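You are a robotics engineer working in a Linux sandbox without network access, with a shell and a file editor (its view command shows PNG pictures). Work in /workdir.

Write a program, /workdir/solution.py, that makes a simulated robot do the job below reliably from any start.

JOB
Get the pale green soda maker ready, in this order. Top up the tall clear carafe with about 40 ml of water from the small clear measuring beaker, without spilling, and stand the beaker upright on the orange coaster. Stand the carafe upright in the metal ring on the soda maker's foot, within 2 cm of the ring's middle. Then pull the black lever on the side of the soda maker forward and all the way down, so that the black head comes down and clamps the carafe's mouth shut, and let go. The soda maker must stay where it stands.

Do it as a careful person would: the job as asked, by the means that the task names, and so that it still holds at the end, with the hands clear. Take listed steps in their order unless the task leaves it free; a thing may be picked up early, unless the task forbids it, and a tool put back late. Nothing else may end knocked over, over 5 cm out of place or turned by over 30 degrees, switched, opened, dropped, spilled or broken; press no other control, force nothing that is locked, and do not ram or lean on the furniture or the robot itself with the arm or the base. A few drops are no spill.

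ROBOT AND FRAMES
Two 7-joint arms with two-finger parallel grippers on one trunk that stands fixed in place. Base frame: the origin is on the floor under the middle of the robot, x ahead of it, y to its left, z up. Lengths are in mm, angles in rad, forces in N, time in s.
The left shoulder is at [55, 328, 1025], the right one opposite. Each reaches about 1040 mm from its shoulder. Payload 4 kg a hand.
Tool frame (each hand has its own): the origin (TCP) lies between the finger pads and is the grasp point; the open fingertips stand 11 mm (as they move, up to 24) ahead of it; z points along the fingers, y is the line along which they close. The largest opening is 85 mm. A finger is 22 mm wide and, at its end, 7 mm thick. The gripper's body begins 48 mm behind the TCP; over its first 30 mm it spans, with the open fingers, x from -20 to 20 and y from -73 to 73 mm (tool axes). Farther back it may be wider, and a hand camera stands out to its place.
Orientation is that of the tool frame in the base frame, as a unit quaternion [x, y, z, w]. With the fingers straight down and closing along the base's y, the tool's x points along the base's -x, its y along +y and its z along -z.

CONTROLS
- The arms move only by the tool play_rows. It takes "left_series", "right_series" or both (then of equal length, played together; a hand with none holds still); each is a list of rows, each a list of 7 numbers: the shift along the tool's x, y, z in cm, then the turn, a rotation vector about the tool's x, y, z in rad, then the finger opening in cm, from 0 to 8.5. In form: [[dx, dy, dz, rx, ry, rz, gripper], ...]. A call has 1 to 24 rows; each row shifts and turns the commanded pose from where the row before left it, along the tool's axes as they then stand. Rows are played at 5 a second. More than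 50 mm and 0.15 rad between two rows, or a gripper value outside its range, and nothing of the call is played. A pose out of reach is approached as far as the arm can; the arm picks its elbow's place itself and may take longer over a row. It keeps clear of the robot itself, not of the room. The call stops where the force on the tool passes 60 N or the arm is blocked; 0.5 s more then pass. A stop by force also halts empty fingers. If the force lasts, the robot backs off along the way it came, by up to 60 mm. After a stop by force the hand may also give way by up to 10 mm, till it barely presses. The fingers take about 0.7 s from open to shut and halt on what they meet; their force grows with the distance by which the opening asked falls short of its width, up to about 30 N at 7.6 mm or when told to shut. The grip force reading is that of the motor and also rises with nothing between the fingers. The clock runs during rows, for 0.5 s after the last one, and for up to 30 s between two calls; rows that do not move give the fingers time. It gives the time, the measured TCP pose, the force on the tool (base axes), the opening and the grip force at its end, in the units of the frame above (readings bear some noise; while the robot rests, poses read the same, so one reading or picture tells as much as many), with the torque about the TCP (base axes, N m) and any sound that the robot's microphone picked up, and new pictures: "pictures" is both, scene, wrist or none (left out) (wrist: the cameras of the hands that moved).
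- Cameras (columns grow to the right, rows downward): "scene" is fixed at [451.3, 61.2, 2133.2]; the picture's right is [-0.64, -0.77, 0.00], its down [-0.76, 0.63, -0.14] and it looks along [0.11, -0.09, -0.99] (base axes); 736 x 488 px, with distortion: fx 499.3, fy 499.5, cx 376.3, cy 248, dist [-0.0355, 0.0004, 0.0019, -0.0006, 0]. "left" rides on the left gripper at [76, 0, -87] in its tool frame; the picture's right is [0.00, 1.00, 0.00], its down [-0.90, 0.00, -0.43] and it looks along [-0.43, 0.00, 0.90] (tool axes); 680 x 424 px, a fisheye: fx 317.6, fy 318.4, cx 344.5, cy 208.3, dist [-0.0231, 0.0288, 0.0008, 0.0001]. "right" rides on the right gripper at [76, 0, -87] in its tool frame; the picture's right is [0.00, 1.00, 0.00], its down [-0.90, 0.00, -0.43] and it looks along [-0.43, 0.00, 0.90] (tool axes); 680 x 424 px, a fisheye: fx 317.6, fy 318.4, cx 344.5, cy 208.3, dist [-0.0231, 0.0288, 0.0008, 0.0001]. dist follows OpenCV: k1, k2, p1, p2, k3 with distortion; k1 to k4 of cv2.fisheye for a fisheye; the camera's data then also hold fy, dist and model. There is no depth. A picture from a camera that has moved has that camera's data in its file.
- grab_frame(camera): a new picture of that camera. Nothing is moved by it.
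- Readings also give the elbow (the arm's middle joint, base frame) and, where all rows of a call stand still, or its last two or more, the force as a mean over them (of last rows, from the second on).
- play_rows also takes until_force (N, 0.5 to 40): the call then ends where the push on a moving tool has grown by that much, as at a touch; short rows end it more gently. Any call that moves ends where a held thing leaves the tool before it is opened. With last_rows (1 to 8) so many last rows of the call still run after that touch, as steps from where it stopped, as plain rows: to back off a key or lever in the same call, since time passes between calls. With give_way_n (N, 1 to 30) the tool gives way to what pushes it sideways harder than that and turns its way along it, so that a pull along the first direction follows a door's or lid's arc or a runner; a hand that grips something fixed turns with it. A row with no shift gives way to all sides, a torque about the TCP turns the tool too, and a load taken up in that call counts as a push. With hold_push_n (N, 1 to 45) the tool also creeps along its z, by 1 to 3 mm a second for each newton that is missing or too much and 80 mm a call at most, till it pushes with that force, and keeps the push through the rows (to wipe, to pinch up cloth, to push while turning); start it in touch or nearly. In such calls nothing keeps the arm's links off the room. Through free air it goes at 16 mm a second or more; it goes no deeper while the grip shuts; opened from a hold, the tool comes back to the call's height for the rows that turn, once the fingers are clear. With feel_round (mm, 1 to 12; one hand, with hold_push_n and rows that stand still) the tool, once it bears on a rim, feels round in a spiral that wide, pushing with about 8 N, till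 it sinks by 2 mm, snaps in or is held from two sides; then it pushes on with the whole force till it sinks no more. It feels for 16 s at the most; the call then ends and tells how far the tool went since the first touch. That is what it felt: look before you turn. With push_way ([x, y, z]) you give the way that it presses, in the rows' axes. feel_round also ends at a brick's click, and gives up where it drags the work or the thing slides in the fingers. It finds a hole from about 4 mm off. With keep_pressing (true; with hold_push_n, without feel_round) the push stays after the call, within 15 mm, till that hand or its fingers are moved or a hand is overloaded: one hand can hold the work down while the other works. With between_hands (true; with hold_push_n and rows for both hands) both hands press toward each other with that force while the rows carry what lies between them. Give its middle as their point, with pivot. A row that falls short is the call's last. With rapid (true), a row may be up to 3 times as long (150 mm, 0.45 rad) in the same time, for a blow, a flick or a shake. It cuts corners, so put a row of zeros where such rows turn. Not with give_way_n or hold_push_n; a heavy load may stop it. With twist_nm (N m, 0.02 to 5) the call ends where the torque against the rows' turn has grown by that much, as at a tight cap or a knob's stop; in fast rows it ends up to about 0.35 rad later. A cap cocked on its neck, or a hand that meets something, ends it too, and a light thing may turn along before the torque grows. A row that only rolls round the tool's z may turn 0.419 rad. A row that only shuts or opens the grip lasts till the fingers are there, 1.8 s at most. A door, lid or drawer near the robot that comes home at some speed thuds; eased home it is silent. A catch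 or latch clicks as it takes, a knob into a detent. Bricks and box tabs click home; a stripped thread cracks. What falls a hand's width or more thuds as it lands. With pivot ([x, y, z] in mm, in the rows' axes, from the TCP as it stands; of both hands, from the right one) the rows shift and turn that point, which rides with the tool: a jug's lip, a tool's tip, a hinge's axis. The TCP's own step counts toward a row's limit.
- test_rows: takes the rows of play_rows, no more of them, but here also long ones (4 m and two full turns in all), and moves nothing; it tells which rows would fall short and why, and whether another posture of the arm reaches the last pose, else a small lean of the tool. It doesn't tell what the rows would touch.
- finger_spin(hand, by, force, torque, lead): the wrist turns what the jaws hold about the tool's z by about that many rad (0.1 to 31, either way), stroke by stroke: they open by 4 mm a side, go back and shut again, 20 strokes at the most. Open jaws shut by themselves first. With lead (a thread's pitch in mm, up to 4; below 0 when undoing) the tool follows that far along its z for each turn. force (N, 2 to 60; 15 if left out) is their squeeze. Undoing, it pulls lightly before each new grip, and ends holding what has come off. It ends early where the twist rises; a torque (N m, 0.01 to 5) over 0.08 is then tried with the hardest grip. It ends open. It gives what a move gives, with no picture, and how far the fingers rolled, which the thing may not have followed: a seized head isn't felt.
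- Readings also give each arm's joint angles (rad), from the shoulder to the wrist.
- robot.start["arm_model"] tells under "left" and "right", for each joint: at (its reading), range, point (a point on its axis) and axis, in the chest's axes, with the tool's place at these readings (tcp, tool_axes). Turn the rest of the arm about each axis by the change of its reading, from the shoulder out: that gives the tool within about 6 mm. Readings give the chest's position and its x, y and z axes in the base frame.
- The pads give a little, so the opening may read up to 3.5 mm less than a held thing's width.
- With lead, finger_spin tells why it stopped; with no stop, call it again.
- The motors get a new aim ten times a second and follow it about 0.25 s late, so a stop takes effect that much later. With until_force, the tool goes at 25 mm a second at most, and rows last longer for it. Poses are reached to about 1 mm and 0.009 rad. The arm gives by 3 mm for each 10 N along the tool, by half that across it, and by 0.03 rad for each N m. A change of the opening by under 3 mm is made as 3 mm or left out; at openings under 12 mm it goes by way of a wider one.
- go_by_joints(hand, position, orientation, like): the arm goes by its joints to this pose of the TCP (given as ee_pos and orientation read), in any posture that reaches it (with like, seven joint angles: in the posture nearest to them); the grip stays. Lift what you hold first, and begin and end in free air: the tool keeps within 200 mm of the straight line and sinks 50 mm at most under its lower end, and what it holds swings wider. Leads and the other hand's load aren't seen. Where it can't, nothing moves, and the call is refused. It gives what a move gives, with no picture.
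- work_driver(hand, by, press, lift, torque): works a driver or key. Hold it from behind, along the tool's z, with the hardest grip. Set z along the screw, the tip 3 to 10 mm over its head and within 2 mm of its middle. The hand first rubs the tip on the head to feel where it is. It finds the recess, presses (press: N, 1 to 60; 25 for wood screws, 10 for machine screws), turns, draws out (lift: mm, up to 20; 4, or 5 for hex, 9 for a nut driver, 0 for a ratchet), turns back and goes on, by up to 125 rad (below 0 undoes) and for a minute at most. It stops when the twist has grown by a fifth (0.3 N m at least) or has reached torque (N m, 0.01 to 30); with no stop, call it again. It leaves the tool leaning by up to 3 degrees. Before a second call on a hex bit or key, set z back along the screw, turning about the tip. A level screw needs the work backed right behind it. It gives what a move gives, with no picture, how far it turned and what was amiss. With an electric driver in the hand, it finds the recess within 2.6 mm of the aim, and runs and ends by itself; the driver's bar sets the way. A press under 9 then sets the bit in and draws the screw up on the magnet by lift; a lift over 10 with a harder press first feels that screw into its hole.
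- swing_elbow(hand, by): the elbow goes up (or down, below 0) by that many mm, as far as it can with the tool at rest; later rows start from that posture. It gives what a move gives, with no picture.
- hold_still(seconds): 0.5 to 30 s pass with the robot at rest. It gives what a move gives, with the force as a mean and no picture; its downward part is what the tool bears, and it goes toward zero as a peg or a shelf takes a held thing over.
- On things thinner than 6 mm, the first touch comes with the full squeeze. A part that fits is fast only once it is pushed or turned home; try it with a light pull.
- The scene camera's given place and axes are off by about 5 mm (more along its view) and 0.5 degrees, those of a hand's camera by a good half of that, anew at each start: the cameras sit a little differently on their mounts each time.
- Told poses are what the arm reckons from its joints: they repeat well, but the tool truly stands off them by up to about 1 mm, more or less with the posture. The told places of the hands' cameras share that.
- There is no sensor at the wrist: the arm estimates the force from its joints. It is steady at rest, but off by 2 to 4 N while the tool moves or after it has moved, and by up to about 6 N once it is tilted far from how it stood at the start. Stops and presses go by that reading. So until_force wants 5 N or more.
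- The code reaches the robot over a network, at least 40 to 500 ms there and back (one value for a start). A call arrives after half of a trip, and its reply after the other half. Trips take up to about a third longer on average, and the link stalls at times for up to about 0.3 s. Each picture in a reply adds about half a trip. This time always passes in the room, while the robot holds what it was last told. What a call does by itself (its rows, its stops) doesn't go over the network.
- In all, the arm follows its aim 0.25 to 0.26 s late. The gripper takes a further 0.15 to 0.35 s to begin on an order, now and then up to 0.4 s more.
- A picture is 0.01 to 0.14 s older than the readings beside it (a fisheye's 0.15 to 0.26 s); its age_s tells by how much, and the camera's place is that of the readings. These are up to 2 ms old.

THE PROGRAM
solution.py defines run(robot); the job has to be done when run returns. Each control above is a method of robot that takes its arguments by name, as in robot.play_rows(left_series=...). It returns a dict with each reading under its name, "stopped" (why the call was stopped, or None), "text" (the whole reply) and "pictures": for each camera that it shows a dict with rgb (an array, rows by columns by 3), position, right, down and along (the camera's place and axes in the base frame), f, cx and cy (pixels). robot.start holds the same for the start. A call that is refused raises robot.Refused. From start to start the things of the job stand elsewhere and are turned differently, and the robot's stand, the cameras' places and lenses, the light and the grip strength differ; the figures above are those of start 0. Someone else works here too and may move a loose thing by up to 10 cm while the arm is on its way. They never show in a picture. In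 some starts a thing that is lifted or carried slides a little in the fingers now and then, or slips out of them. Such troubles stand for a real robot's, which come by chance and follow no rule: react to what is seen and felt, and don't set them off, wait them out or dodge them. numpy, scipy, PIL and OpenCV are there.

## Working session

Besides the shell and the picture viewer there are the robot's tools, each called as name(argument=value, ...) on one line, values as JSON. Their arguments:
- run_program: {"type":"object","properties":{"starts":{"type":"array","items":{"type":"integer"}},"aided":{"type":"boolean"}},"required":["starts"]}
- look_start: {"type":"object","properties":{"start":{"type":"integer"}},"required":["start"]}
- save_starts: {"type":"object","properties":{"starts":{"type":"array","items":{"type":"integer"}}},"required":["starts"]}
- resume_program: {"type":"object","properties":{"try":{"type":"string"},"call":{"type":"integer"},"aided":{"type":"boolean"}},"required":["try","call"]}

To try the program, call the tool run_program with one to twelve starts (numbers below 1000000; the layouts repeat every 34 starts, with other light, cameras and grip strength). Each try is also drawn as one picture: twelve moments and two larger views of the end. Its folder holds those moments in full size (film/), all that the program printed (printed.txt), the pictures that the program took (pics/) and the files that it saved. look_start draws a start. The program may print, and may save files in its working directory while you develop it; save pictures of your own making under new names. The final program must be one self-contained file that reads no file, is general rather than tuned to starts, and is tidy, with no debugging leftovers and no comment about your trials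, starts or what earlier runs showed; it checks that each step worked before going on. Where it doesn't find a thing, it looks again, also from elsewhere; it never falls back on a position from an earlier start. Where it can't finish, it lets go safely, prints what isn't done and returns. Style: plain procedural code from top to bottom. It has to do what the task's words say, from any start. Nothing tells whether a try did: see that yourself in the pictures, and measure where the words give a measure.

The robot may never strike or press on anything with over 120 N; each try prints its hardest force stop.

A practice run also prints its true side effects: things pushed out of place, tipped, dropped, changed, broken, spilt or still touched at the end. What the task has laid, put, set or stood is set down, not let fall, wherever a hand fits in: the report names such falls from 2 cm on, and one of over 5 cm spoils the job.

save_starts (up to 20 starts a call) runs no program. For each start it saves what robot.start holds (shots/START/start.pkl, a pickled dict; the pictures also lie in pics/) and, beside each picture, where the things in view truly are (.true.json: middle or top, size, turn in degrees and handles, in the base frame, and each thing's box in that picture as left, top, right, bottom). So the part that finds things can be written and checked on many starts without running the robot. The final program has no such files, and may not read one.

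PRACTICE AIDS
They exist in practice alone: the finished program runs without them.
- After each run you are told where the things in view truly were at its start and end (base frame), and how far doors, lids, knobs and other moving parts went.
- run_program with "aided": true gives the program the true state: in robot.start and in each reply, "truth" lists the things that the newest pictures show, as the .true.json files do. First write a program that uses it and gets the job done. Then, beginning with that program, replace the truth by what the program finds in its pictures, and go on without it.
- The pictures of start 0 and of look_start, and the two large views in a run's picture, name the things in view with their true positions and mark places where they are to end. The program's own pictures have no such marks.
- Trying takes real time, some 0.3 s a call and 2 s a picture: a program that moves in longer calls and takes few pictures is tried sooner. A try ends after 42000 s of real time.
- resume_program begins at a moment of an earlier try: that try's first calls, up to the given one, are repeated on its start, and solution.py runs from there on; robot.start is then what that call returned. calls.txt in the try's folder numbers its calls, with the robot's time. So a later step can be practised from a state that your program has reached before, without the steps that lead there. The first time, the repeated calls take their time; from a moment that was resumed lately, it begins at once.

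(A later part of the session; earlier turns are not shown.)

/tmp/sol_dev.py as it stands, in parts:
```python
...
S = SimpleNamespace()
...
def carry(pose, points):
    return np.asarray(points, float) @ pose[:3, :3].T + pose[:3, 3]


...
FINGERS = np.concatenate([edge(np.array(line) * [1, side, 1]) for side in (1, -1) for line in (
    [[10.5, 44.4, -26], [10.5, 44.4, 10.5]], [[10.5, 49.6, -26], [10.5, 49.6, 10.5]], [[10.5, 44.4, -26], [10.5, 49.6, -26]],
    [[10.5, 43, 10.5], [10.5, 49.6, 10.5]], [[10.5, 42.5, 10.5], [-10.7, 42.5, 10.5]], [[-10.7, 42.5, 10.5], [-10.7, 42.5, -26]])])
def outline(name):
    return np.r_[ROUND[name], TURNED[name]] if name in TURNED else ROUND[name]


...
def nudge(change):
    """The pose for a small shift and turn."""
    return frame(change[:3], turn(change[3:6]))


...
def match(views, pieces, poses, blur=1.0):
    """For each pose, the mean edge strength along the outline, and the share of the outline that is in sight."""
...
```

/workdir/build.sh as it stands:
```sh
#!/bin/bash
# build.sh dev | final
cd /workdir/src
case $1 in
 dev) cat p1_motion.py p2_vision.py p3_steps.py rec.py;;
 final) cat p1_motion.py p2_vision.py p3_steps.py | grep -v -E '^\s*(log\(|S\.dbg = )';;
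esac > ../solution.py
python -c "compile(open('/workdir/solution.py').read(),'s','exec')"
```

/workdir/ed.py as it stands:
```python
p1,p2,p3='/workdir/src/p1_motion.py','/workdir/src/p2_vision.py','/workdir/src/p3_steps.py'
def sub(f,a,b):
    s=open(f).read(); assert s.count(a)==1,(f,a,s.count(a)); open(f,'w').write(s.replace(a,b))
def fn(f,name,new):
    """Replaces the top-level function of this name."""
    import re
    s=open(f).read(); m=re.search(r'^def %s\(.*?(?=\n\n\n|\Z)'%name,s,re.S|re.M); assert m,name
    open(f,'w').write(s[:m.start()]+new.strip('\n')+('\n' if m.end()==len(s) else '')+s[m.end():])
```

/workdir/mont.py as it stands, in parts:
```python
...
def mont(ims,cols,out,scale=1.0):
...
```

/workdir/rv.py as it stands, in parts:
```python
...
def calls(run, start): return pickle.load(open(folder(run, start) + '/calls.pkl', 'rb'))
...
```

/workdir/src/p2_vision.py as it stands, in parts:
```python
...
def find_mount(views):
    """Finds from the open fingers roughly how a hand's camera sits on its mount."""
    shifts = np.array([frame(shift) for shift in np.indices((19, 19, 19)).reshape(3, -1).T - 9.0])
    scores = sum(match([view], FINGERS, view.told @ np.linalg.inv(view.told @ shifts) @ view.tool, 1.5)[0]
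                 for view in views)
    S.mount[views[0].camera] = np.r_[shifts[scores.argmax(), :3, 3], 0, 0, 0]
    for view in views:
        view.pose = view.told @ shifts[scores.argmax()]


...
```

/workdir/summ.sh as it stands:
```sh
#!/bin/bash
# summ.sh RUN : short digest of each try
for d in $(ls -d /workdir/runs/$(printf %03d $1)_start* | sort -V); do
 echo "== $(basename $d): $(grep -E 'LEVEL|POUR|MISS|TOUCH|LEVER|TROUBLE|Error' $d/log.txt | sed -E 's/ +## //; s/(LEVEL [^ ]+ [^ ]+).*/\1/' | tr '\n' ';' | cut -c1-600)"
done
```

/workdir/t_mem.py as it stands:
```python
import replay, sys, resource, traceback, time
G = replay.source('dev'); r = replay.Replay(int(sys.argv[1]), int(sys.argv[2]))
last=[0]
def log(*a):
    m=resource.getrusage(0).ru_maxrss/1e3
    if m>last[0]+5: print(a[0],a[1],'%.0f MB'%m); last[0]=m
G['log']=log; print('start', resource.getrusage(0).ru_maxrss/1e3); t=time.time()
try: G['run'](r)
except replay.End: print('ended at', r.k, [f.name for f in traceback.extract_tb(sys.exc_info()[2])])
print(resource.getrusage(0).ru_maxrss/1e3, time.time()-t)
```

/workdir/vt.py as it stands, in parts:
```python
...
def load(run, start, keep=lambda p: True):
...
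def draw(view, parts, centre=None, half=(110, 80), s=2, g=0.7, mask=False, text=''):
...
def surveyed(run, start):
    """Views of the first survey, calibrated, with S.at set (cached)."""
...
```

```bash
cd /workdir && export OMP_NUM_THREADS=1 OPENBLAS_NUM_THREADS=1 && python - <<'EOF'
from ed import *
sub(p2,'''    scores = sum(match([view], FINGERS, view.told @ np.linalg.inv(view.told @ shifts) @ view.tool, 1.5)[0]
                 for view in views)
''','''    scores = sum(np.concatenate([match([view], FINGERS, view.told @ np.linalg.inv(view.told @ part) @ view.tool, 1.5)[0]
                                 for part in np.split(shifts, 19)]) for view in views)
''')
EOF
python t_mem.py 16 9 2>&1 | tail; ./build.sh dev
```

```text
start 156.684
survey maker 264 MB
survey carafe 270 MB
check maker 373 MB
ended at 73 ['<module>', 'run', 'top_up', 'gauge', 'bring', 'slide', 'play', 'call']
372.676 30.208086252212524
```

run_program(starts=[0,7,16,18,23,5,26,33], aided=true)

```text
start 0: the program ran to its end; ended at 452 s after 202 calls; force stops 0; side effects: none; picture: runs/017_start0/film.png
truly, at the start (base frame, mm): small measuring beaker middle [492.0, 169.0, 945.0], turned -48.0 degrees; soda carafe middle [469.0, 42.0, 1007.0], turned -118.0 degrees; cork coaster middle [816.0, 136.0, 913.0], turned -27.0 degrees; soda maker stand top [705.0, -60.0, 926.0], turned -90.0 degrees; soda maker clamp lever middle [720.0, -114.0, 1268.0], turned to 0.1 degrees (shut 0.0, open 85.0); strawberry middle [500.0, -388.0, 929.0], turned -154.0 degrees; strawberry middle [531.0, -347.0, 929.0], turned 86.0 degrees; blue berry dish middle [530.0, -370.0, 921.0], turned 90.0 degrees; strawberry middle [554.0, -380.0, 930.0], turned -29.0 degrees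; yellow pasta dish middle [565.0, 320.0, 936.0], turned 90.0 degrees; white milk pitcher middle [520.0, -150.0, 972.0], turned -90.0 degrees; pasta die ring middle [639.0, 320.0, 1035.0], turned to 60.0 degrees (shut 0.0, open 60.0); pasta maker start button middle [651.0, 275.0, 1123.0], slid to -0.0 (shut 0.0, open 3.0); blender speed dial middle [667.0, -370.0, 995.0], turned to 0.0 degrees (shut 0.0, open 120.0); blender jug middle [760.0, -395.0, 1163.0], turned -90.0 degrees; blender lid middle [760.0, -370.0, 1272.0], turned -90.0 degrees
truly, at the end (base frame, mm): small measuring beaker middle [834.0, 128.0, 951.0], turned -172.0 degrees; soda carafe middle [700.0, -59.0, 1023.0], turned -147.0 degrees; cork coaster middle [816.0, 136.0, 913.0], turned -27.0 degrees; soda maker clamp lever middle [681.0, -113.0, 1235.0], turned to 85.0 degrees (shut 0.0, open 85.0); soda maker head middle [702.0, -59.0, 1130.0], slid to 51.9 (shut 0.0, open 53.0); soda maker gas button middle [727.0, -60.0, 1274.0], slid to -0.0 (shut 0.0, open 8.0); white milk pitcher middle [520.0, -150.0, 972.0], turned -90.0 degrees; soda maker middle [747.0, -60.0, 1086.0], turned -91.0 degrees; pasta maker start button middle [651.0, 275.0, 1123.0], slid to -0.0 (shut 0.0, open 3.0); pasta die ring middle [639.0, 320.0, 1035.0], turned to 60.0 degrees (shut 0.0, open 60.0); blender lid middle [760.0, -370.0, 1272.0], turned -90.0 degrees; blender speed dial middle [667.0, -370.0, 995.0], turned to 0.0 degrees (shut 0.0, open 120.0); blender jug middle [760.0, -395.0, 1163.0], turned -90.0 degrees; strawberry middle [531.0, -347.0, 929.0], turned 86.0 degrees; pasta maker lid middle [807.0, 320.0, 1183.0], turned to -0.0 degrees (shut 0.0, open 98.0); strawberry middle [554.0, -380.0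, 930.0], turned -29.0 degrees
truly, parts that move: soda maker clamp lever turns from 0 (shut) to 85 (open) degrees: 0.1 at the start, 0.1 to 85 on the way, 85 at the end; pasta die ring turns from 0 (shut) to 60 (open) degrees: 60 at the start, 60 to 60 on the way, 60 at the end; pasta maker start button slides from 0 (shut) to 3 (open) mm: -0 at the start, -0 to -0 on the way, -0 at the end; blender speed dial turns from 0 (shut) to 120 (open) degrees: 0 at the start, 0 to 0 on the way, 0 at the end; soda maker head slides from 0 (shut) to 53 (open) mm: 0.2 at the start, 0.2 to 51.9 on the way, 51.9 at the end; soda maker gas button slides from 0 (shut) to 8 (open) mm: -0 at the start, -0 to -0 on the way, -0 at the end; pasta maker lid turns from 0 (shut) to 98 (open) degrees: -0 at the start, -0 to -0 on the way, -0 at the end; cutlery top drawer slides from 0 (shut) to 445 (open) mm: 0 at the start, 0 to 0 on the way, 0 at the end
Done: about 41 ml added, beaker on the coaster, carafe clamped in the ring.

start 7: the program ran to its end; ended at 530 s after 258 calls; force stops 0; side effects: none; picture: runs/017_start7/film.png
truly, at the start (base frame, mm): small measuring beaker middle [592.0, 231.0, 945.0], turned 14.0 degrees; soda carafe middle [555.0, 118.0, 1007.0], turned 159.0 degrees; cork coaster middle [830.0, 149.0, 913.0], turned -119.0 degrees; soda maker stand top [755.0, -10.0, 926.0], turned -90.0 degrees; soda maker clamp lever middle [770.0, -64.0, 1268.0], turned to 0.1 degrees (shut 0.0, open 85.0); strawberry middle [550.0, -338.0, 929.0], turned -154.0 degrees; strawberry middle [581.0, -297.0, 929.0], turned 86.0 degrees; blue berry dish middle [580.0, -320.0, 921.0], turned 90.0 degrees; strawberry middle [604.0, -330.0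, 930.0], turned -29.0 degrees; yellow pasta dish middle [615.0, 370.0, 936.0], turned 90.0 degrees; pasta maker start button middle [701.0, 325.0, 1123.0], slid to -0.0 (shut 0.0, open 3.0); pasta die ring middle [689.0, 370.0, 1035.0], turned to 60.0 degrees (shut 0.0, open 60.0); white milk pitcher middle [570.0, -100.0, 972.0], turned -90.0 degrees; blender speed dial middle [717.0, -320.0, 995.0], turned to 0.0 degrees (shut 0.0, open 120.0); blender jug middle [810.0, -345.0, 1163.0], turned -90.0 degrees
truly, at the end (base frame, mm): small measuring beaker middle [812.0, 147.0, 951.0], turned 12.0 degrees; soda carafe middle [752.0, -10.0, 1023.0], turned 129.0 degrees; cork coaster middle [830.0, 149.0, 913.0], turned -119.0 degrees; soda maker clamp lever middle [732.0, -64.0, 1235.0], turned to 85.0 degrees (shut 0.0, open 85.0); soda maker head middle [753.0, -10.0, 1130.0], slid to 51.9 (shut 0.0, open 53.0); soda maker gas button middle [778.0, -10.0, 1274.0], slid to -0.0 (shut 0.0, open 8.0); white milk pitcher middle [570.0, -100.0, 972.0], turned -90.0 degrees; soda maker middle [798.0, -11.0, 1086.0], turned -91.0 degrees; pasta maker start button middle [701.0, 325.0, 1123.0], slid to -0.0 (shut 0.0, open 3.0); blender lid middle [810.0, -320.0, 1272.0], turned -90.0 degrees; pasta die ring middle [689.0, 370.0, 1035.0], turned to 60.0 degrees (shut 0.0, open 60.0); blender jug middle [810.0, -345.0, 1163.0], turned -90.0 degrees; blender speed dial middle [717.0, -320.0, 995.0], turned to 0.0 degrees (shut 0.0, open 120.0); pasta maker lid middle [857.0, 370.0, 1183.0], turned to -0.0 degrees (shut 0.0, open 98.0); strawberry middle [604.0, -330.0, 930.0], turned -29.0 degrees; blue berry dish middle [580.0, -320.0, 921.0], turned 90.0 degrees
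truly, parts that move: soda maker clamp lever turns from 0 (shut) to 85 (open) degrees: 0.1 at the start, 0.1 to 85 on the way, 85 at the end; pasta maker start button slides from 0 (shut) to 3 (open) mm: -0 at the start, -0 to -0 on the way, -0 at the end; pasta die ring turns from 0 (shut) to 60 (open) degrees: 60 at the start, 60 to 60 on the way, 60 at the end; blender speed dial turns from 0 (shut) to 120 (open) degrees: 0 at the start, 0 to 0 on the way, 0 at the end; soda maker head slides from 0 (shut) to 53 (open) mm: 0.2 at the start, 0.2 to 51.9 on the way, 51.9 at the end; soda maker gas button slides from 0 (shut) to 8 (open) mm: -0 at the start, -0 to -0 on the way, -0 at the end; pasta maker lid turns from 0 (shut) to 98 (open) degrees: -0 at the start, -0 to -0 on the way, -0 at the end; cutlery top drawer slides from 0 (shut) to 445 (open) mm: 0 at the start, 0 to 0 on the way, 0 at the end
Looking again, because the beaker has been moved
Done: about 38 ml added, beaker on the coaster, carafe clamped in the ring.

start 16: the program ran to its end; ended at 501 s after 243 calls; force stops 0; side effects: none; picture: runs/017_start16/film.png
truly, at the start (base frame, mm): small measuring beaker middle [640.0, 170.0, 945.0], turned 180.0 degrees; soda carafe middle [626.0, 80.0, 1007.0], turned -8.0 degrees; cork coaster middle [828.0, 112.0, 913.0], turned 63.0 degrees; soda maker clamp lever middle [820.0, -114.0, 1268.0], turned to 0.1 degrees (shut 0.0, open 85.0); strawberry middle [600.0, -388.0, 929.0], turned -154.0 degrees; strawberry middle [631.0, -347.0, 929.0], turned 86.0 degrees; blue berry dish middle [630.0, -370.0, 921.0], turned 90.0 degrees; white milk pitcher middle [620.0, -150.0, 972.0], turned -90.0 degrees; strawberry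 middle [654.0, -380.0, 930.0], turned -29.0 degrees; yellow pasta dish middle [665.0, 320.0, 936.0], turned 90.0 degrees; pasta die ring middle [739.0, 320.0, 1035.0], turned to 60.0 degrees (shut 0.0, open 60.0); pasta maker start button middle [751.0, 275.0, 1123.0], slid to -0.0 (shut 0.0, open 3.0); blender speed dial middle [767.0, -370.0, 995.0], turned to 0.0 degrees (shut 0.0, open 120.0)
truly, at the end (base frame, mm): small measuring beaker middle [845.0, 92.0, 951.0], turned 154.0 degrees; soda carafe middle [803.0, -61.0, 1023.0], turned -24.0 degrees; cork coaster middle [828.0, 112.0, 913.0], turned 63.0 degrees; soda maker clamp lever middle [784.0, -114.0, 1235.0], turned to 85.0 degrees (shut 0.0, open 85.0); soda maker head middle [805.0, -60.0, 1130.0], slid to 51.9 (shut 0.0, open 53.0); soda maker gas button middle [830.0, -60.0, 1274.0], slid to -0.0 (shut 0.0, open 8.0); white milk pitcher middle [620.0, -150.0, 972.0], turned -90.0 degrees; soda maker middle [850.0, -60.0, 1086.0], turned -90.0 degrees; pasta maker start button middle [751.0, 275.0, 1123.0], slid to -0.0 (shut 0.0, open 3.0); blender lid middle [860.0, -370.0, 1272.0], turned -90.0 degrees; pasta die ring middle [739.0, 320.0, 1035.0], turned to 60.0 degrees (shut 0.0, open 60.0); blender speed dial middle [767.0, -370.0, 995.0], turned to 0.0 degrees (shut 0.0, open 120.0); blender jug middle [860.0, -395.0, 1163.0], turned -90.0 degrees; blender drive middle [860.0, -370.0, 1056.0], turned to 0.0 degrees (shut 0.0, open 180.0); pasta maker lid middle [907.0, 320.0, 1183.0], turned to -0.0 degrees (shut 0.0, open 98.0); blue berry dish middle [630.0, -370.0, 921.0], turned 90.0 degrees
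truly, parts that move: soda maker clamp lever turns from 0 (shut) to 85 (open) degrees: 0.1 at the start, 0.1 to 85 on the way, 85 at the end; pasta die ring turns from 0 (shut) to 60 (open) degrees: 60 at the start, 60 to 60 on the way, 60 at the end; pasta maker start button slides from 0 (shut) to 3 (open) mm: -0 at the start, -0 to -0 on the way, -0 at the end; blender speed dial turns from 0 (shut) to 120 (open) degrees: 0 at the start, 0 to 0 on the way, 0 at the end; soda maker head slides from 0 (shut) to 53 (open) mm: 0.2 at the start, 0.2 to 51.9 on the way, 51.9 at the end; soda maker gas button slides from 0 (shut) to 8 (open) mm: -0 at the start, -0 to -0 on the way, -0 at the end; pasta maker lid turns from 0 (shut) to 98 (open) degrees: -0 at the start, -0 to -0 on the way, -0 at the end; cutlery top drawer slides from 0 (shut) to 445 (open) mm: 0 at the start, 0 to 0 on the way, 0 at the end
Looking again, because the beaker has been moved
Done: about 37 ml added, beaker on the coaster, carafe clamped in the ring.

start 18: the program ran to its end; ended at 426 s after 198 calls; force stops 0; side effects: none; picture: runs/017_start18/film.png
truly, at the start (base frame, mm): small measuring beaker middle [540.0, 220.0, 945.0], turned 180.0 degrees; soda carafe middle [500.0, 110.0, 1007.0], turned -157.0 degrees; cork coaster middle [722.0, 179.0, 913.0], turned 103.0 degrees; soda maker stand top [705.0, -10.0, 926.0], turned -90.0 degrees; soda maker clamp lever middle [720.0, -64.0, 1268.0], turned to 0.1 degrees (shut 0.0, open 85.0); strawberry middle [500.0, -338.0, 929.0], turned -154.0 degrees; strawberry middle [531.0, -297.0, 929.0], turned 86.0 degrees; blue berry dish middle [530.0, -320.0, 921.0], turned 90.0 degrees; strawberry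 middle [554.0, -330.0, 930.0], turned -29.0 degrees; yellow pasta dish middle [565.0, 370.0, 936.0], turned 90.0 degrees; pasta maker start button middle [651.0, 325.0, 1123.0], slid to -0.0 (shut 0.0, open 3.0); pasta die ring middle [639.0, 370.0, 1035.0], turned to 60.0 degrees (shut 0.0, open 60.0); white milk pitcher middle [520.0, -100.0, 972.0], turned -90.0 degrees; blender speed dial middle [667.0, -320.0, 995.0], turned to 0.0 degrees (shut 0.0, open 120.0); blender jug middle [760.0, -345.0, 1163.0], turned -90.0 degrees; blender lid middle [760.0, -320.0, 1272.0], turned -90.0 degrees
truly, at the end (base frame, mm): small measuring beaker middle [740.0, 169.0, 951.0], turned -174.0 degrees; soda carafe middle [704.0, -10.0, 1023.0], turned 156.0 degrees; cork coaster middle [722.0, 179.0, 913.0], turned 103.0 degrees; soda maker clamp lever middle [683.0, -63.0, 1235.0], turned to 84.7 degrees (shut 0.0, open 85.0); soda maker head middle [704.0, -9.0, 1130.0], slid to 51.9 (shut 0.0, open 53.0); soda maker gas button middle [729.0, -9.0, 1274.0], slid to -0.0 (shut 0.0, open 8.0); white milk pitcher middle [520.0, -100.0, 972.0], turned -90.0 degrees; soda maker middle [749.0, -10.0, 1086.0], turned -90.0 degrees; pasta maker start button middle [651.0, 325.0, 1123.0], slid to -0.0 (shut 0.0, open 3.0); blender lid middle [760.0, -320.0, 1272.0], turned -90.0 degrees; pasta die ring middle [639.0, 370.0, 1035.0], turned to 60.0 degrees (shut 0.0, open 60.0); blender jug middle [760.0, -345.0, 1163.0], turned -90.0 degrees; blender speed dial middle [667.0, -320.0, 995.0], turned to 0.0 degrees (shut 0.0, open 120.0); strawberry middle [531.0, -297.0, 929.0], turned 86.0 degrees; pasta maker lid middle [807.0, 370.0, 1183.0], turned to -0.0 degrees (shut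 0.0, open 98.0); strawberry middle [554.0, -330.0, 930.0], turned -29.0 degrees
truly, parts that move: soda maker clamp lever turns from 0 (shut) to 85 (open) degrees: 0.1 at the start, 0.1 to 84.8 on the way, 84.7 at the end; pasta maker start button slides from 0 (shut) to 3 (open) mm: -0 at the start, -0 to -0 on the way, -0 at the end; pasta die ring turns from 0 (shut) to 60 (open) degrees: 60 at the start, 60 to 60 on the way, 60 at the end; blender speed dial turns from 0 (shut) to 120 (open) degrees: 0 at the start, 0 to 0 on the way, 0 at the end; soda maker head slides from 0 (shut) to 53 (open) mm: 0.2 at the start, 0.2 to 51.9 on the way, 51.9 at the end; soda maker gas button slides from 0 (shut) to 8 (open) mm: -0 at the start, -0 to -0 on the way, -0 at the end; pasta maker lid turns from 0 (shut) to 98 (open) degrees: -0 at the start, -0 to -0 on the way, -0 at the end; blender drive turns from 0 (shut) to 180 (open) degrees: 0 at the start, 0 to 0 on the way, 0 at the end
Done: about 40 ml added, beaker on the coaster, carafe clamped in the ring.

start 23: the program ran to its end; ended at 661 s after 276 calls; force stops 0; side effects: none; picture: runs/017_start23/film.png
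truly, at the start (base frame, mm): small measuring beaker middle [600.0, 237.0, 945.0], turned -10.0 degrees; soda carafe middle [588.0, 112.0, 1007.0], turned -51.0 degrees; cork coaster middle [911.0, 125.0, 913.0], turned -13.0 degrees; soda maker stand top [805.0, -10.0, 926.0], turned -90.0 degrees; soda maker clamp lever middle [820.0, -64.0, 1268.0], turned to 0.1 degrees (shut 0.0, open 85.0); strawberry middle [600.0, -338.0, 929.0], turned -154.0 degrees; strawberry middle [631.0, -297.0, 929.0], turned 86.0 degrees; blue berry dish middle [630.0, -320.0, 921.0], turned 90.0 degrees; strawberry middle [654.0, -330.0, 930.0], turned -29.0 degrees; yellow pasta dish middle [665.0, 370.0, 936.0], turned 90.0 degrees; white milk pitcher middle [620.0, -100.0, 972.0], turned -90.0 degrees; pasta maker start button middle [751.0, 325.0, 1123.0], slid to -0.0 (shut 0.0, open 3.0); pasta die ring middle [739.0, 370.0, 1035.0], turned to 60.0 degrees (shut 0.0, open 60.0); blender speed dial middle [767.0, -320.0, 995.0], turned to 0.0 degrees (shut 0.0, open 120.0)
truly, at the end (base frame, mm): small measuring beaker middle [931.0, 129.0, 951.0], turned -169.0 degrees; soda carafe middle [803.0, -10.0, 1023.0], turned -71.0 degrees; cork coaster middle [911.0, 125.0, 913.0], turned -13.0 degrees; soda maker clamp lever middle [783.0, -64.0, 1235.0], turned to 85.0 degrees (shut 0.0, open 85.0); soda maker head middle [804.0, -10.0, 1130.0], slid to 51.9 (shut 0.0, open 53.0); soda maker gas button middle [829.0, -10.0, 1274.0], slid to -0.0 (shut 0.0, open 8.0); white milk pitcher middle [620.0, -100.0, 972.0], turned -90.0 degrees; soda maker middle [849.0, -10.0, 1086.0], turned -90.0 degrees; pasta maker start button middle [751.0, 325.0, 1123.0], slid to -0.0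 (shut 0.0, open 3.0); blender lid middle [860.0, -320.0, 1272.0], turned -90.0 degrees; pasta die ring middle [739.0, 370.0, 1035.0], turned to 60.0 degrees (shut 0.0, open 60.0); blender speed dial middle [767.0, -320.0, 995.0], turned to 0.0 degrees (shut 0.0, open 120.0); blender jug middle [860.0, -345.0, 1163.0], turned -90.0 degrees; strawberry middle [631.0, -297.0, 929.0], turned 86.0 degrees; pasta maker lid middle [907.0, 370.0, 1183.0], turned to -0.0 degrees (shut 0.0, open 98.0); blue berry dish middle [630.0, -320.0, 921.0], turned 90.0 degrees
truly, parts that move: soda maker clamp lever turns from 0 (shut) to 85 (open) degrees: 0.1 at the start, 0.1 to 85 on the way, 85 at the end; pasta maker start button slides from 0 (shut) to 3 (open) mm: -0 at the start, -0 to -0 on the way, -0 at the end; pasta die ring turns from 0 (shut) to 60 (open) degrees: 60 at the start, 60 to 60 on the way, 60 at the end; blender speed dial turns from 0 (shut) to 120 (open) degrees: 0 at the start, 0 to 0 on the way, 0 at the end; soda maker head slides from 0 (shut) to 53 (open) mm: 0.2 at the start, 0.2 to 51.9 on the way, 51.9 at the end; soda maker gas button slides from 0 (shut) to 8 (open) mm: -0 at the start, -0 to -0 on the way, -0 at the end; pasta maker lid turns from 0 (shut) to 98 (open) degrees: -0 at the start, -0 to -0 on the way, -0 at the end; cutlery top drawer slides from 0 (shut) to 445 (open) mm: 0 at the start, 0 to 0 on the way, 0 at the end
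Looking again, because the carafe is not seen as it stood
Done: about 40 ml added, beaker on the coaster, carafe clamped in the ring.

start 5: the program ran to its end; ended at 476 s after 205 calls; force stops 0; side effects: none; picture: runs/017_start5/film.png
truly, at the start (base frame, mm): small measuring beaker middle [461.0, 149.0, 945.0], turned 69.0 degrees; soda carafe middle [465.0, 32.0, 1007.0], turned 163.0 degrees; cork coaster middle [766.0, 99.0, 913.0], turned 44.0 degrees; soda maker stand top [705.0, -60.0, 926.0], turned -90.0 degrees; soda maker clamp lever middle [720.0, -114.0, 1268.0], turned to 0.1 degrees (shut 0.0, open 85.0); strawberry middle [500.0, -388.0, 929.0], turned -154.0 degrees; strawberry middle [531.0, -347.0, 929.0], turned 86.0 degrees; blue berry dish middle [530.0, -370.0, 921.0], turned 90.0 degrees; strawberry middle [554.0, -380.0, 930.0], turned -29.0 degrees; yellow pasta dish middle [565.0, 320.0, 936.0], turned 90.0 degrees; white milk pitcher middle [520.0, -150.0, 972.0], turned -90.0 degrees; pasta die ring middle [639.0, 320.0, 1035.0], turned to 60.0 degrees (shut 0.0, open 60.0); pasta maker start button middle [651.0, 275.0, 1123.0], slid to -0.0 (shut 0.0, open 3.0); blender speed dial middle [667.0, -370.0, 995.0], turned to 0.0 degrees (shut 0.0, open 120.0); blender jug middle [760.0, -395.0, 1163.0], turned -90.0 degrees; blender lid middle [760.0, -370.0, 1272.0], turned -90.0 degrees
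truly, at the end (base frame, mm): small measuring beaker middle [786.0, 99.0, 951.0], turned -180.0 degrees; soda carafe middle [701.0, -61.0, 1023.0], turned 134.0 degrees; cork coaster middle [766.0, 99.0, 913.0], turned 44.0 degrees; soda maker clamp lever middle [682.0, -114.0, 1235.0], turned to 85.0 degrees (shut 0.0, open 85.0); soda maker head middle [703.0, -61.0, 1130.0], slid to 51.9 (shut 0.0, open 53.0); soda maker gas button middle [728.0, -61.0, 1274.0], slid to -0.0 (shut 0.0, open 8.0); white milk pitcher middle [520.0, -150.0, 972.0], turned -90.0 degrees; soda maker middle [748.0, -61.0, 1086.0], turned -91.0 degrees; pasta maker start button middle [651.0, 275.0, 1123.0], slid to -0.0 (shut 0.0, open 3.0); blender lid middle [760.0, -370.0, 1272.0], turned -90.0 degrees; pasta die ring middle [639.0, 320.0, 1035.0], turned to 60.0 degrees (shut 0.0, open 60.0); blender speed dial middle [667.0, -370.0, 995.0], turned to 0.0 degrees (shut 0.0, open 120.0); blender jug middle [760.0, -395.0, 1163.0], turned -90.0 degrees; pasta maker lid middle [807.0, 320.0, 1183.0], turned to -0.0 degrees (shut 0.0, open 98.0); blue berry dish middle [530.0, -370.0, 921.0], turned 90.0 degrees; pasta maker tub middle [810.0, 320.0, 1117.0], turned -90.0 degrees
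truly, parts that move: soda maker clamp lever turns from 0 (shut) to 85 (open) degrees: 0.1 at the start, 0.1 to 85 on the way, 85 at the end; pasta die ring turns from 0 (shut) to 60 (open) degrees: 60 at the start, 60 to 60 on the way, 60 at the end; pasta maker start button slides from 0 (shut) to 3 (open) mm: -0 at the start, -0 to -0 on the way, -0 at the end; blender speed dial turns from 0 (shut) to 120 (open) degrees: 0 at the start, 0 to 0 on the way, 0 at the end; soda maker head slides from 0 (shut) to 53 (open) mm: 0.2 at the start, 0.2 to 51.9 on the way, 51.9 at the end; soda maker gas button slides from 0 (shut) to 8 (open) mm: -0 at the start, -0 to -0 on the way, -0 at the end; pasta maker lid turns from 0 (shut) to 98 (open) degrees: -0 at the start, -0 to -0 on the way, -0 at the end; blender drive turns from 0 (shut) to 180 (open) degrees: 0 at the start, 0 to 0 on the way, 0 at the end
Done: about 38 ml added, beaker on the coaster, carafe clamped in the ring.

start 26: the program ran to its end; ended at 397 s after 189 calls; force stops 0; side effects: none; picture: runs/017_start26/film.png
truly, at the start (base frame, mm): small measuring beaker middle [533.0, 164.0, 945.0], turned 67.0 degrees; soda carafe middle [554.0, -23.0, 1007.0], turned 177.0 degrees; cork coaster middle [700.0, 136.0, 913.0], turned -134.0 degrees; soda maker stand top [705.0, -60.0, 926.0], turned -90.0 degrees; soda maker clamp lever middle [720.0, -114.0, 1268.0], turned to 0.1 degrees (shut 0.0, open 85.0); strawberry middle [500.0, -388.0, 929.0], turned -154.0 degrees; strawberry middle [531.0, -347.0, 929.0], turned 86.0 degrees; blue berry dish middle [530.0, -370.0, 921.0], turned 90.0 degrees; strawberry middle [554.0, -380.0, 930.0], turned -29.0 degrees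; yellow pasta dish middle [565.0, 320.0, 936.0], turned 90.0 degrees; white milk pitcher middle [520.0, -150.0, 972.0], turned -90.0 degrees; pasta die ring middle [639.0, 320.0, 1035.0], turned to 60.0 degrees (shut 0.0, open 60.0); pasta maker start button middle [651.0, 275.0, 1123.0], slid to -0.0 (shut 0.0, open 3.0); blender speed dial middle [667.0, -370.0, 995.0], turned to 0.0 degrees (shut 0.0, open 120.0); blender jug middle [760.0, -395.0, 1163.0], turned -90.0 degrees; blender lid middle [760.0, -370.0, 1272.0], turned -90.0 degrees
truly, at the end (base frame, mm): small measuring beaker middle [720.0, 129.0, 951.0], turned -171.0 degrees; soda carafe middle [704.0, -59.0, 1023.0], turned 161.0 degrees; cork coaster middle [700.0, 136.0, 913.0], turned -133.0 degrees; soda maker clamp lever middle [682.0, -113.0, 1235.0], turned to 85.0 degrees (shut 0.0, open 85.0); soda maker head middle [703.0, -59.0, 1130.0], slid to 51.9 (shut 0.0, open 53.0); soda maker gas button middle [728.0, -60.0, 1274.0], slid to -0.0 (shut 0.0, open 8.0); white milk pitcher middle [520.0, -150.0, 972.0], turned -90.0 degrees; soda maker middle [748.0, -60.0, 1086.0], turned -91.0 degrees; pasta maker start button middle [651.0, 275.0, 1123.0], slid to -0.0 (shut 0.0, open 3.0); blender lid middle [760.0, -370.0, 1272.0], turned -90.0 degrees; pasta die ring middle [639.0, 320.0, 1035.0], turned to 60.0 degrees (shut 0.0, open 60.0); blender speed dial middle [667.0, -370.0, 995.0], turned to 0.0 degrees (shut 0.0, open 120.0); blender jug middle [760.0, -395.0, 1163.0], turned -90.0 degrees; strawberry middle [531.0, -347.0, 929.0], turned 86.0 degrees; pasta maker lid middle [807.0, 320.0, 1183.0], turned to -0.0 degrees (shut 0.0, open 98.0); blue berry dish middle [530.0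, -370.0, 921.0], turned 90.0 degrees
truly, parts that move: soda maker clamp lever turns from 0 (shut) to 85 (open) degrees: 0.1 at the start, 0.1 to 85 on the way, 85 at the end; pasta die ring turns from 0 (shut) to 60 (open) degrees: 60 at the start, 60 to 60 on the way, 60 at the end; pasta maker start button slides from 0 (shut) to 3 (open) mm: -0 at the start, -0 to -0 on the way, -0 at the end; blender speed dial turns from 0 (shut) to 120 (open) degrees: 0 at the start, 0 to 0 on the way, 0 at the end; soda maker head slides from 0 (shut) to 53 (open) mm: 0.2 at the start, 0.2 to 51.9 on the way, 51.9 at the end; soda maker gas button slides from 0 (shut) to 8 (open) mm: -0 at the start, -0 to -0 on the way, -0 at the end; pasta maker lid turns from 0 (shut) to 98 (open) degrees: -0 at the start, -0 to -0 on the way, -0 at the end; blender drive turns from 0 (shut) to 180 (open) degrees: 0 at the start, 0 to 0 on the way, 0 at the end
Done: about 39 ml added, beaker on the coaster, carafe clamped in the ring.

start 33: the program ran to its end; ended at 727 s after 342 calls; force stops 0; side effects: none; picture: runs/017_start33/film.png
truly, at the start (base frame, mm): small measuring beaker middle [640.0, 170.0, 945.0], turned 180.0 degrees; soda carafe middle [618.0, 68.0, 1007.0], turned -51.0 degrees; cork coaster middle [781.0, 118.0, 913.0], turned -56.0 degrees; soda maker stand top [805.0, -60.0, 926.0], turned -90.0 degrees; soda maker clamp lever middle [820.0, -114.0, 1268.0], turned to 0.1 degrees (shut 0.0, open 85.0); strawberry middle [600.0, -388.0, 929.0], turned -154.0 degrees; strawberry middle [631.0, -347.0, 929.0], turned 86.0 degrees; blue berry dish middle [630.0, -370.0, 921.0], turned 90.0 degrees; white milk pitcher middle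 [620.0, -150.0, 972.0], turned -90.0 degrees; strawberry middle [654.0, -380.0, 930.0], turned -29.0 degrees; yellow pasta dish middle [665.0, 320.0, 936.0], turned 90.0 degrees; pasta die ring middle [739.0, 320.0, 1035.0], turned to 60.0 degrees (shut 0.0, open 60.0); pasta maker start button middle [751.0, 275.0, 1123.0], slid to -0.0 (shut 0.0, open 3.0); blender speed dial middle [767.0, -370.0, 995.0], turned to 0.0 degrees (shut 0.0, open 120.0)
truly, at the end (base frame, mm): small measuring beaker middle [807.0, 119.0, 951.0], turned -180.0 degrees; soda carafe middle [805.0, -60.0, 1023.0], turned -144.0 degrees; cork coaster middle [781.0, 118.0, 913.0], turned -56.0 degrees; soda maker clamp lever middle [783.0, -113.0, 1235.0], turned to 85.0 degrees (shut 0.0, open 85.0); soda maker head middle [804.0, -59.0, 1130.0], slid to 51.9 (shut 0.0, open 53.0); soda maker gas button middle [829.0, -59.0, 1274.0], slid to -0.0 (shut 0.0, open 8.0); white milk pitcher middle [620.0, -150.0, 972.0], turned -90.0 degrees; soda maker middle [849.0, -60.0, 1086.0], turned -91.0 degrees; pasta maker start button middle [751.0, 275.0, 1123.0], slid to -0.0 (shut 0.0, open 3.0); blender lid middle [860.0, -370.0, 1272.0], turned -90.0 degrees; pasta die ring middle [739.0, 320.0, 1035.0], turned to 60.0 degrees (shut 0.0, open 60.0); blender speed dial middle [767.0, -370.0, 995.0], turned to 0.0 degrees (shut 0.0, open 120.0); blender jug middle [860.0, -395.0, 1163.0], turned -90.0 degrees; strawberry middle [631.0, -347.0, 929.0], turned 86.0 degrees; pasta maker lid middle [907.0, 320.0, 1183.0], turned to -0.0 degrees (shut 0.0, open 98.0); strawberry middle [654.0, -380.0, 930.0], turned -29.0 degrees
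truly, parts that move: soda maker clamp lever turns from 0 (shut) to 85 (open) degrees: 0.1 at the start, 0.1 to 85 on the way, 85 at the end; pasta die ring turns from 0 (shut) to 60 (open) degrees: 60 at the start, 60 to 60 on the way, 60 at the end; pasta maker start button slides from 0 (shut) to 3 (open) mm: -0 at the start, -0 to -0 on the way, -0 at the end; blender speed dial turns from 0 (shut) to 120 (open) degrees: 0 at the start, 0 to 0 on the way, 0 at the end; soda maker head slides from 0 (shut) to 53 (open) mm: 0.2 at the start, 0.2 to 51.9 on the way, 51.9 at the end; soda maker gas button slides from 0 (shut) to 8 (open) mm: -0 at the start, -0 to -0 on the way, -0 at the end; pasta maker lid turns from 0 (shut) to 98 (open) degrees: -0 at the start, -0 to -0 on the way, -0 at the end; cutlery top drawer slides from 0 (shut) to 445 (open) mm: 0 at the start, 0 to 0 on the way, 0 at the end
Looking again, because the beaker slipped out of the fingers
Looking again, because the carafe has been moved
Looking again, because the beaker has been moved
Done: about 39 ml added, beaker on the coaster, carafe clamped in the ring.
```

```bash
cd /workdir && cp -r src src_017; ./summ.sh 17; for s in 7 16 23 33; do echo "=== $s"; grep -B7 -A0 -E 'TROUBLE' runs/017_start$s/log.txt | cut -c1-170; done
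```

```text
== 017_start0: LEVEL 36.8(0.63) 57.9(0.04);POUR 15.2 73.0;LEVEL 14.9(0.88) 18.0(0.17);TOUCH -0.5;TOUCH 0.2;MISS [1.2, 0.5];LEVER 2.0;LEVER 87.0;
== 017_start5: LEVEL 39.9(0.64) 61.9(0.04);POUR 18.3 69.5;LEVEL 19.4(0.79) 61.9(0.02);TOUCH -0.3;TOUCH 0.1;MISS [0.9, 1.2];LEVER 2.0;LEVER 86.0;
== 017_start7: LEVEL 41.7(0.64) 61.9(0.05);POUR 20.1 67.9;LEVEL 21.1(0.74) 61.9(-0.02);TOUCH 2.8;TROUBLE the beaker has been moved;TOUCH 0.6;MISS [0.6, 0.2];LEVER 0.0;LEVER 84.0;
== 017_start16: LEVEL 29.8(0.27) 39.2(0.16);POUR 8.2 81.8;LEVEL 10.0(0.35) 14.8(0.24);TOUCH -0.0;TOUCH -0.8;MISS [1.0, 1.0];LEVER 2.0;TROUBLE the beaker has been moved;LEVER 1.0;LEVER 86.0;
== 017_start18: LEVEL 36.5(0.45) 61.9(-0.05);POUR 14.9 73.3;LEVEL 14.7(0.80) 17.8(0.12);TOUCH 0.8;TOUCH -0.1;MISS [0.2, 1.7];LEVER 2.0;LEVER 85.0;
== 017_start23: LEVEL 38.7(0.67) 42.8(-0.09);TROUBLE the carafe is not seen as it stood;LEVEL 38.6(0.65) 41.5(-0.00);POUR 17.1 70.8;LEVEL 17.2(0.73) 20.2(0.13);TOUCH 0.3;TOUCH -0.2;MISS [2.1, 1.0];MISS [1.2, 0.2];LEVER 1.0;LEVER 86.0;
== 017_start26: LEVEL 40.0(0.56) 10.0(0.04);POUR 18.4 69.4;LEVEL 18.7(0.83) 10.0(0.04);TOUCH 0.1;TOUCH -0.1;MISS [-1.0, -0.1];LEVER 1.0;LEVER 86.0;
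== 017_start33: TROUBLE the beaker slipped out of the fingers;TROUBLE the carafe has been moved;LEVEL 41.1(0.71) 10.0(-0.01);POUR 19.5 68.4;LEVEL 19.8(0.57) 61.9(-0.07);TOUCH 2.0;TOUCH 0.5;MISS [1.5, 3.3];MISS [-0.6, 1.3];LEVER 1.0;TROUBLE the beaker has been moved;LEVER 1.0;LEVER 85.0;
=== 7
195 t413.2 carafe_to_ring>stand_on>slide>play  l [755.6, -9.4, 1127.1] q[0.3, 0.6, -0.1, 1.7, 0.4, -0.6, -0.3] F[0.3, 2.1, -4.2] gap 57.2
197 t-1.0 carafe_to_ring>stand_on>check_things>look left
198 t-1.0 carafe_to_ring>stand_on>check_things>look right
   ## check maker [755, -10, 910] score 0.66 err [-0.2, -0.0, 0.0] yaw -0  
   ## check coaster [831, 150, 910] score 0.73 err [0.8, 0.8, 0.0] yaw 0  
   ## check beaker [833, 151, 916] score 0.26 err [1.8, -0.0, 0.0] yaw 69  
   ## search beaker [782, 97, 910] score 0.50 err [-48.7, -53.7, -6.0] yaw -175  0.50 0.39 0.33 0.33
   ## TROUBLE the beaker has been moved
=== 16
189 t-1.0 clamp>check_things>look left
190 t-1.0 clamp>check_things>look right
   ## check maker* [803, -60, 910] score 0.78 err [-2.0, 0.3, 0.0] yaw -1  
   ## check coaster [827, 112, 910] score 0.76 err [-0.8, -0.4, 0.0] yaw 0  
   ## check carafe [803, -61, 926] score 0.63 err [0.0, -0.3, 0.0] yaw 0  
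   ## check beaker [826, 101, 916] score 0.17 err [-1.3, 0.9, 0.0] yaw 86  
   ## search beaker [793, 90, 910] score 0.55 err [-34.8, -10.7, -6.0] yaw 66  0.55 0.32 0.29 0.26
   ## TROUBLE the beaker has been moved
=== 23
97 t255.0 top_up>travel>hop  l [629.9, 96.0, 1186.6] q[0.4, 0.4, -0.0, 1.0, -0.0, 1.2, 0.0] F[1.1, 2.4, -3.7] gap 49.6
99 t-1.0 top_up>check_things>look left
100 t-1.0 top_up>check_things>look right
   ## check maker [805, -9, 910] score 0.98 err [-0.0, 0.9, 0.0] yaw -0  
   ## check coaster [910, 125, 910] score 1.53 err [-0.7, 0.4, 0.0] yaw 0  
   ## check carafe* [590, 110, 910] score 0.34 err [1.6, -1.9, 0.0] yaw 0  
   ## search carafe* [590, 110, 910] score 0.35 err [1.6, -1.9, 0.0] yaw 0  0.35 0.31 0.30 0.22
   ## TROUBLE the carafe is not seen as it stood
=== 33
41 t118.8 top_up>take_beaker>take>slide>play  l [621.6, 170.7, 959.4] q[0.3, 0.7, 0.0, 1.1, -0.0, 1.3, -1.0] F[-0.1, -0.1, 1.5] gap 70.6
42 t121.0 top_up>take_beaker>take>set_fingers>play  l [621.3, 170.8, 959.4] q[0.3, 0.7, 0.0, 1.1, -0.0, 1.3, -1.0] F[0.0, 0.2, 1.0] gap 50.7
43 t122.5 top_up>take_beaker>take>slide>play  l [621.4, 170.7, 984.6] q[0.3, 0.7, 0.0, 1.0, -0.0, 1.4, -1.0] F[0.5, 0.1, -0.6] gap 50.7
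45 t-1.0 top_up>take_beaker>take>look left
   ## held beaker [621, 170, 935] score 0.65 err [0.0, -0.2, -0.2] yaw 2 slip [-0.6, 0.2, 0.4] [-0.0, -1.0, 0.4] 
46 t126.3 top_up>gauge>bring>slide>play  l [621.1, 170.6, 1050.6] q[0.3, 0.7, 0.0, 0.8, -0.0, 1.6, -1.0] F[0.1, -0.4, 0.7] gap 26.5
   STOP stopped in row 5 (left hand): the held thing left the tool; the commanded pose is now the measured one
   ## TROUBLE the beaker slipped out of the fingers
--
99 t250.2 top_up>take_beaker>put_aside>let_go>set_fingers>play  l [590.0, 10.5, 1090.9] q[0.7, 0.4, 0.0, 2.2, -0.5, -0.9, 0.2] F[0.8, -2.2, 0.2] gap 85.0
100 t252.3 top_up>take_beaker>put_aside>let_go>slide>play  l [550.4, 24.6, 1150.1] q[0.8, 0.2, 0.0, 2.2, -0.6, -0.8, 0.4] F[1.6, -3.0, -0.2] gap 85.0
102 t-1.0 top_up>take_beaker>put_aside>let_go>check_things>look left
103 t-1.0 top_up>take_beaker>put_aside>let_go>check_things>look right
   ## check maker [805, -59, 910] score 0.99 err [-0.1, 0.6, 0.0] yaw 0  
   ## check coaster [782, 119, 910] score 1.00 err [1.0, 0.9, 0.0] yaw 0  
   ## check carafe* [600, 6, 910] score 0.79 err [2.8, 1.8, 0.0] yaw 0  
   ## TROUBLE the carafe has been moved
--
290 t608.8 clamp>travel>hop  r [749.0, -115.9, 1331.3] q[0.5, 0.3, 0.1, 1.2, 0.8, 0.6, -0.9] F[1.8, 0.4, 1.7] gap 35.9
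292 t-1.0 clamp>check_things>look left
293 t-1.0 clamp>check_things>look right
   ## check maker* [805, -59, 910] score 0.79 err [-0.4, 0.8, 0.0] yaw -1  
   ## check coaster [782, 119, 910] score 0.69 err [1.3, 1.1, 0.0] yaw 0  
   ## check beaker [789, 120, 916] score 0.09 err [1.4, 1.0, 0.0] yaw -111  
   ## search beaker [753, 95, 916] score 0.51 err [-34.1, -23.7, 0.0] yaw 164  0.51 0.27 0.22 0.22
   ## TROUBLE the beaker has been moved
```

```bash
cd /workdir && export OMP_NUM_THREADS=1 OPENBLAS_NUM_THREADS=1 && grep -h LEVEL runs/016_start16/log.txt runs/017_start16/log.txt; grep -n -B14 -A1 LEVEL runs/017_start16/log.txt | cut -c1-150 | head -60; cat > t_g.py <<'EOF'
from vt import *
run,start=map(int,sys.argv[1].split('_'))
surveyed(run,start); mount=dict(S.mount); C=rv.calls(run,start)
V=load(run,start,lambda p:'gauge' in p['stack'] and p['cam']=='right')
ims=[]
for v in V:
    v.pose=v.told@nudge(mount[v.camera]); c=C[v.n+1]; pose=v.left@c['in_hand']
    ims.append(draw(v,[(outline('beaker'),pose)] if len(sys.argv)>2 else [],carry(pose,[0,0,35]),(90,80),3))
mont(ims,3,'v/a.png')
EOF
python t_g.py 17_16
```

```text
   ## LEVEL 42.0(0.56) 10.0(0.02) 61.9(-0.13)
   ## LEVEL 21.8(0.50) 10.8(-0.00) 28.5(-0.13)
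   ## LEVEL 29.8(0.27) 39.2(0.16) 34.3(0.14)
   ## LEVEL 10.0(0.35) 14.8(0.24) 44.2(-0.02)
46-   ## held beaker [620, 167, 936] score 0.53 err [0.2, -2.3, 0.7] yaw -3 slip [0.4, -0.2, -0.4] [0.9, -1.0, -0.2] 
47-47 t126.5 top_up>gauge>bring>slide>play  l [619.8, 167.9, 1107.7] q[0.3, 0.7, 0.1, 0.6, -0.1, 1.8, -2.6] F[-0.2, -1.1, -1.1] gap 49.7
48-48 t128.2 top_up>gauge>bring>travel>hop  l [470.1, 210.0, 1233.2] q[0.3, 0.3, 0.1, 0.8, -0.0, 2.0, -2.5] F[-0.4, -0.4, -0.8] gap 49.7
49-49 t130.9 top_up>gauge>travel>hop  r [458.6, -230.8, 1115.7] q[-0.2, -0.2, 0.0, 2.1, -1.0, 0.8, 1.3] F[-0.4, 0.2, 1.9] gap 85.1
50-50 t135.6 top_up>gauge>travel>hop  r [480.7, -151.8, 1073.4] q[0.0, -0.1, -0.4, 2.1, 0.1, 0.3, -0.1] F[0.5, -0.4, -0.6] gap 85.1
51-51 t138.7 top_up>gauge>travel>hop  r [504.0, -68.9, 1079.2] q[0.7, 0.1, -0.0, 2.3, -0.7, -0.4, 0.7] F[-1.6, -1.1, 0.6] gap 85.1
52-52 t141.3 top_up>gauge>travel>hop  r [398.4, 133.3, 1147.5] q[1.1, 0.3, -0.0, 2.4, -0.3, -1.1, 0.1] F[-1.2, -1.3, 0.4] gap 85.1
53-54 t-1.0 top_up>gauge>look left
54-55 t-1.0 top_up>gauge>look right
55-   ## held beaker [468, 212, 1181] score 0.35 err [-1.9, -0.1, 6.7] yaw 3 slip [-0.3, -0.3, 4.2] [0.5, 3.1, 0.5] 
56-56 t144.9 top_up>gauge>slide>play  l [470.7, 210.2, 1218.9] q[0.3, 0.3, 0.1, 0.9, -0.0, 1.9, -2.5] F[0.0, 0.1, -1.1] gap 49.7
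57-58 t-1.0 top_up>gauge>look right
58-59 t147.3 top_up>gauge>slide>play  l [470.1, 209.8, 1204.1] q[0.3, 0.3, 0.1, 1.0, -0.0, 1.9, -2.5] F[0.1, 0.1, -2.0] gap 49.7
59-61 t-1.0 top_up>gauge>look right
60:   ## LEVEL 29.8(0.27) 39.2(0.16) 34.3(0.14)
61-62 t151.8 top_up>gauge>travel>hop  r [479.0, -143.0, 1040.6] q[0.6, -0.0, 0.1, 2.4, -0.7, -0.3, 0.8] F[1.2, -0.4, 1.2] gap 85.1
--
82-77 t182.7 top_up>gauge>bring>travel>hop>hop>hop  l [623.0, 103.4, 1230.5] q[0.4, 0.5, 0.1, 0.6, -0.1, 1.7, -1.1] F[-0.6, 0.6, -0.6] gap 49.7
83-78 t187.1 top_up>gauge>bring>travel>hop>hop>hop  l [575.4, 142.3, 1232.7] q[0.4, 0.5, 0.0, 0.7, -0.0, 1.8, 0.1] F[-0.4, 0.0, -1.3] gap 49.7
84-79 t196.4 top_up>gauge>bring>travel>hop>hop  l [468.8, 212.0, 1240.1] q[0.3, 0.3, -0.1, 0.9, 0.1, 1.9, 2.7] F[-1.2, -0.2, -1.0] gap 49.7
85-80 t199.1 top_up>gauge>travel>hop  r [460.3, -232.5, 1116.5] q[-0.2, -0.2, 0.0, 2.1, -1.0, 0.8, 1.3] F[0.3, 0.0, -0.4] gap 85.1
86-81 t203.8 top_up>gauge>travel>hop  r [482.0, -152.5, 1074.1] q[-0.0, -0.1, -0.4, 2.1, 0.0, 0.3, -0.0] F[1.2, -1.0, 1.2] gap 85.1
87-82 t206.9 top_up>gauge>travel>hop  r [503.6, -69.2, 1079.2] q[0.7, 0.1, 0.0, 2.3, -0.7, -0.4, 0.7] F[-0.2, -0.8, 0.6] gap 85.1
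88-83 t209.5 top_up>gauge>travel>hop  r [398.2, 132.6, 1147.6] q[1.1, 0.3, -0.0, 2.4, -0.3, -1.1, 0.1] F[0.0, -1.4, -0.4] gap 85.1
89-85 t-1.0 top_up>gauge>look left
90-86 t-1.0 top_up>gauge>look right
91-   ## held beaker [457, 208, 1174] score 0.40  slip [1.2, -1.0, 12.4] [-0.2, 13.7, -0.3] 
92-87 t213.1 top_up>gauge>slide>play  l [469.2, 211.8, 1225.2] q[0.2, 0.3, -0.1, 0.9, 0.0, 1.9, 2.7] F[-0.1, 1.4, -0.8] gap 49.7
93-89 t-1.0 top_up>gauge>look right
94-90 t215.5 top_up>gauge>slide>play  l [469.1, 211.9, 1210.3] q[0.2, 0.3, -0.1, 1.0, 0.0, 1.8, 2.7] F[-0.4, -0.8, -0.9] gap 49.7
95-92 t-1.0 top_up>gauge>look right
96:   ## LEVEL 10.0(0.35) 14.8(0.24) 44.2(-0.02)
97-93 t220.1 top_up>gauge>travel>hop  r [478.0, -141.4, 1041.0] q[0.6, -0.0, 0.1, 2.4, -0.8, -0.3, 0.9] F[0.8, -1.1, 1.9] gap 85.1
```

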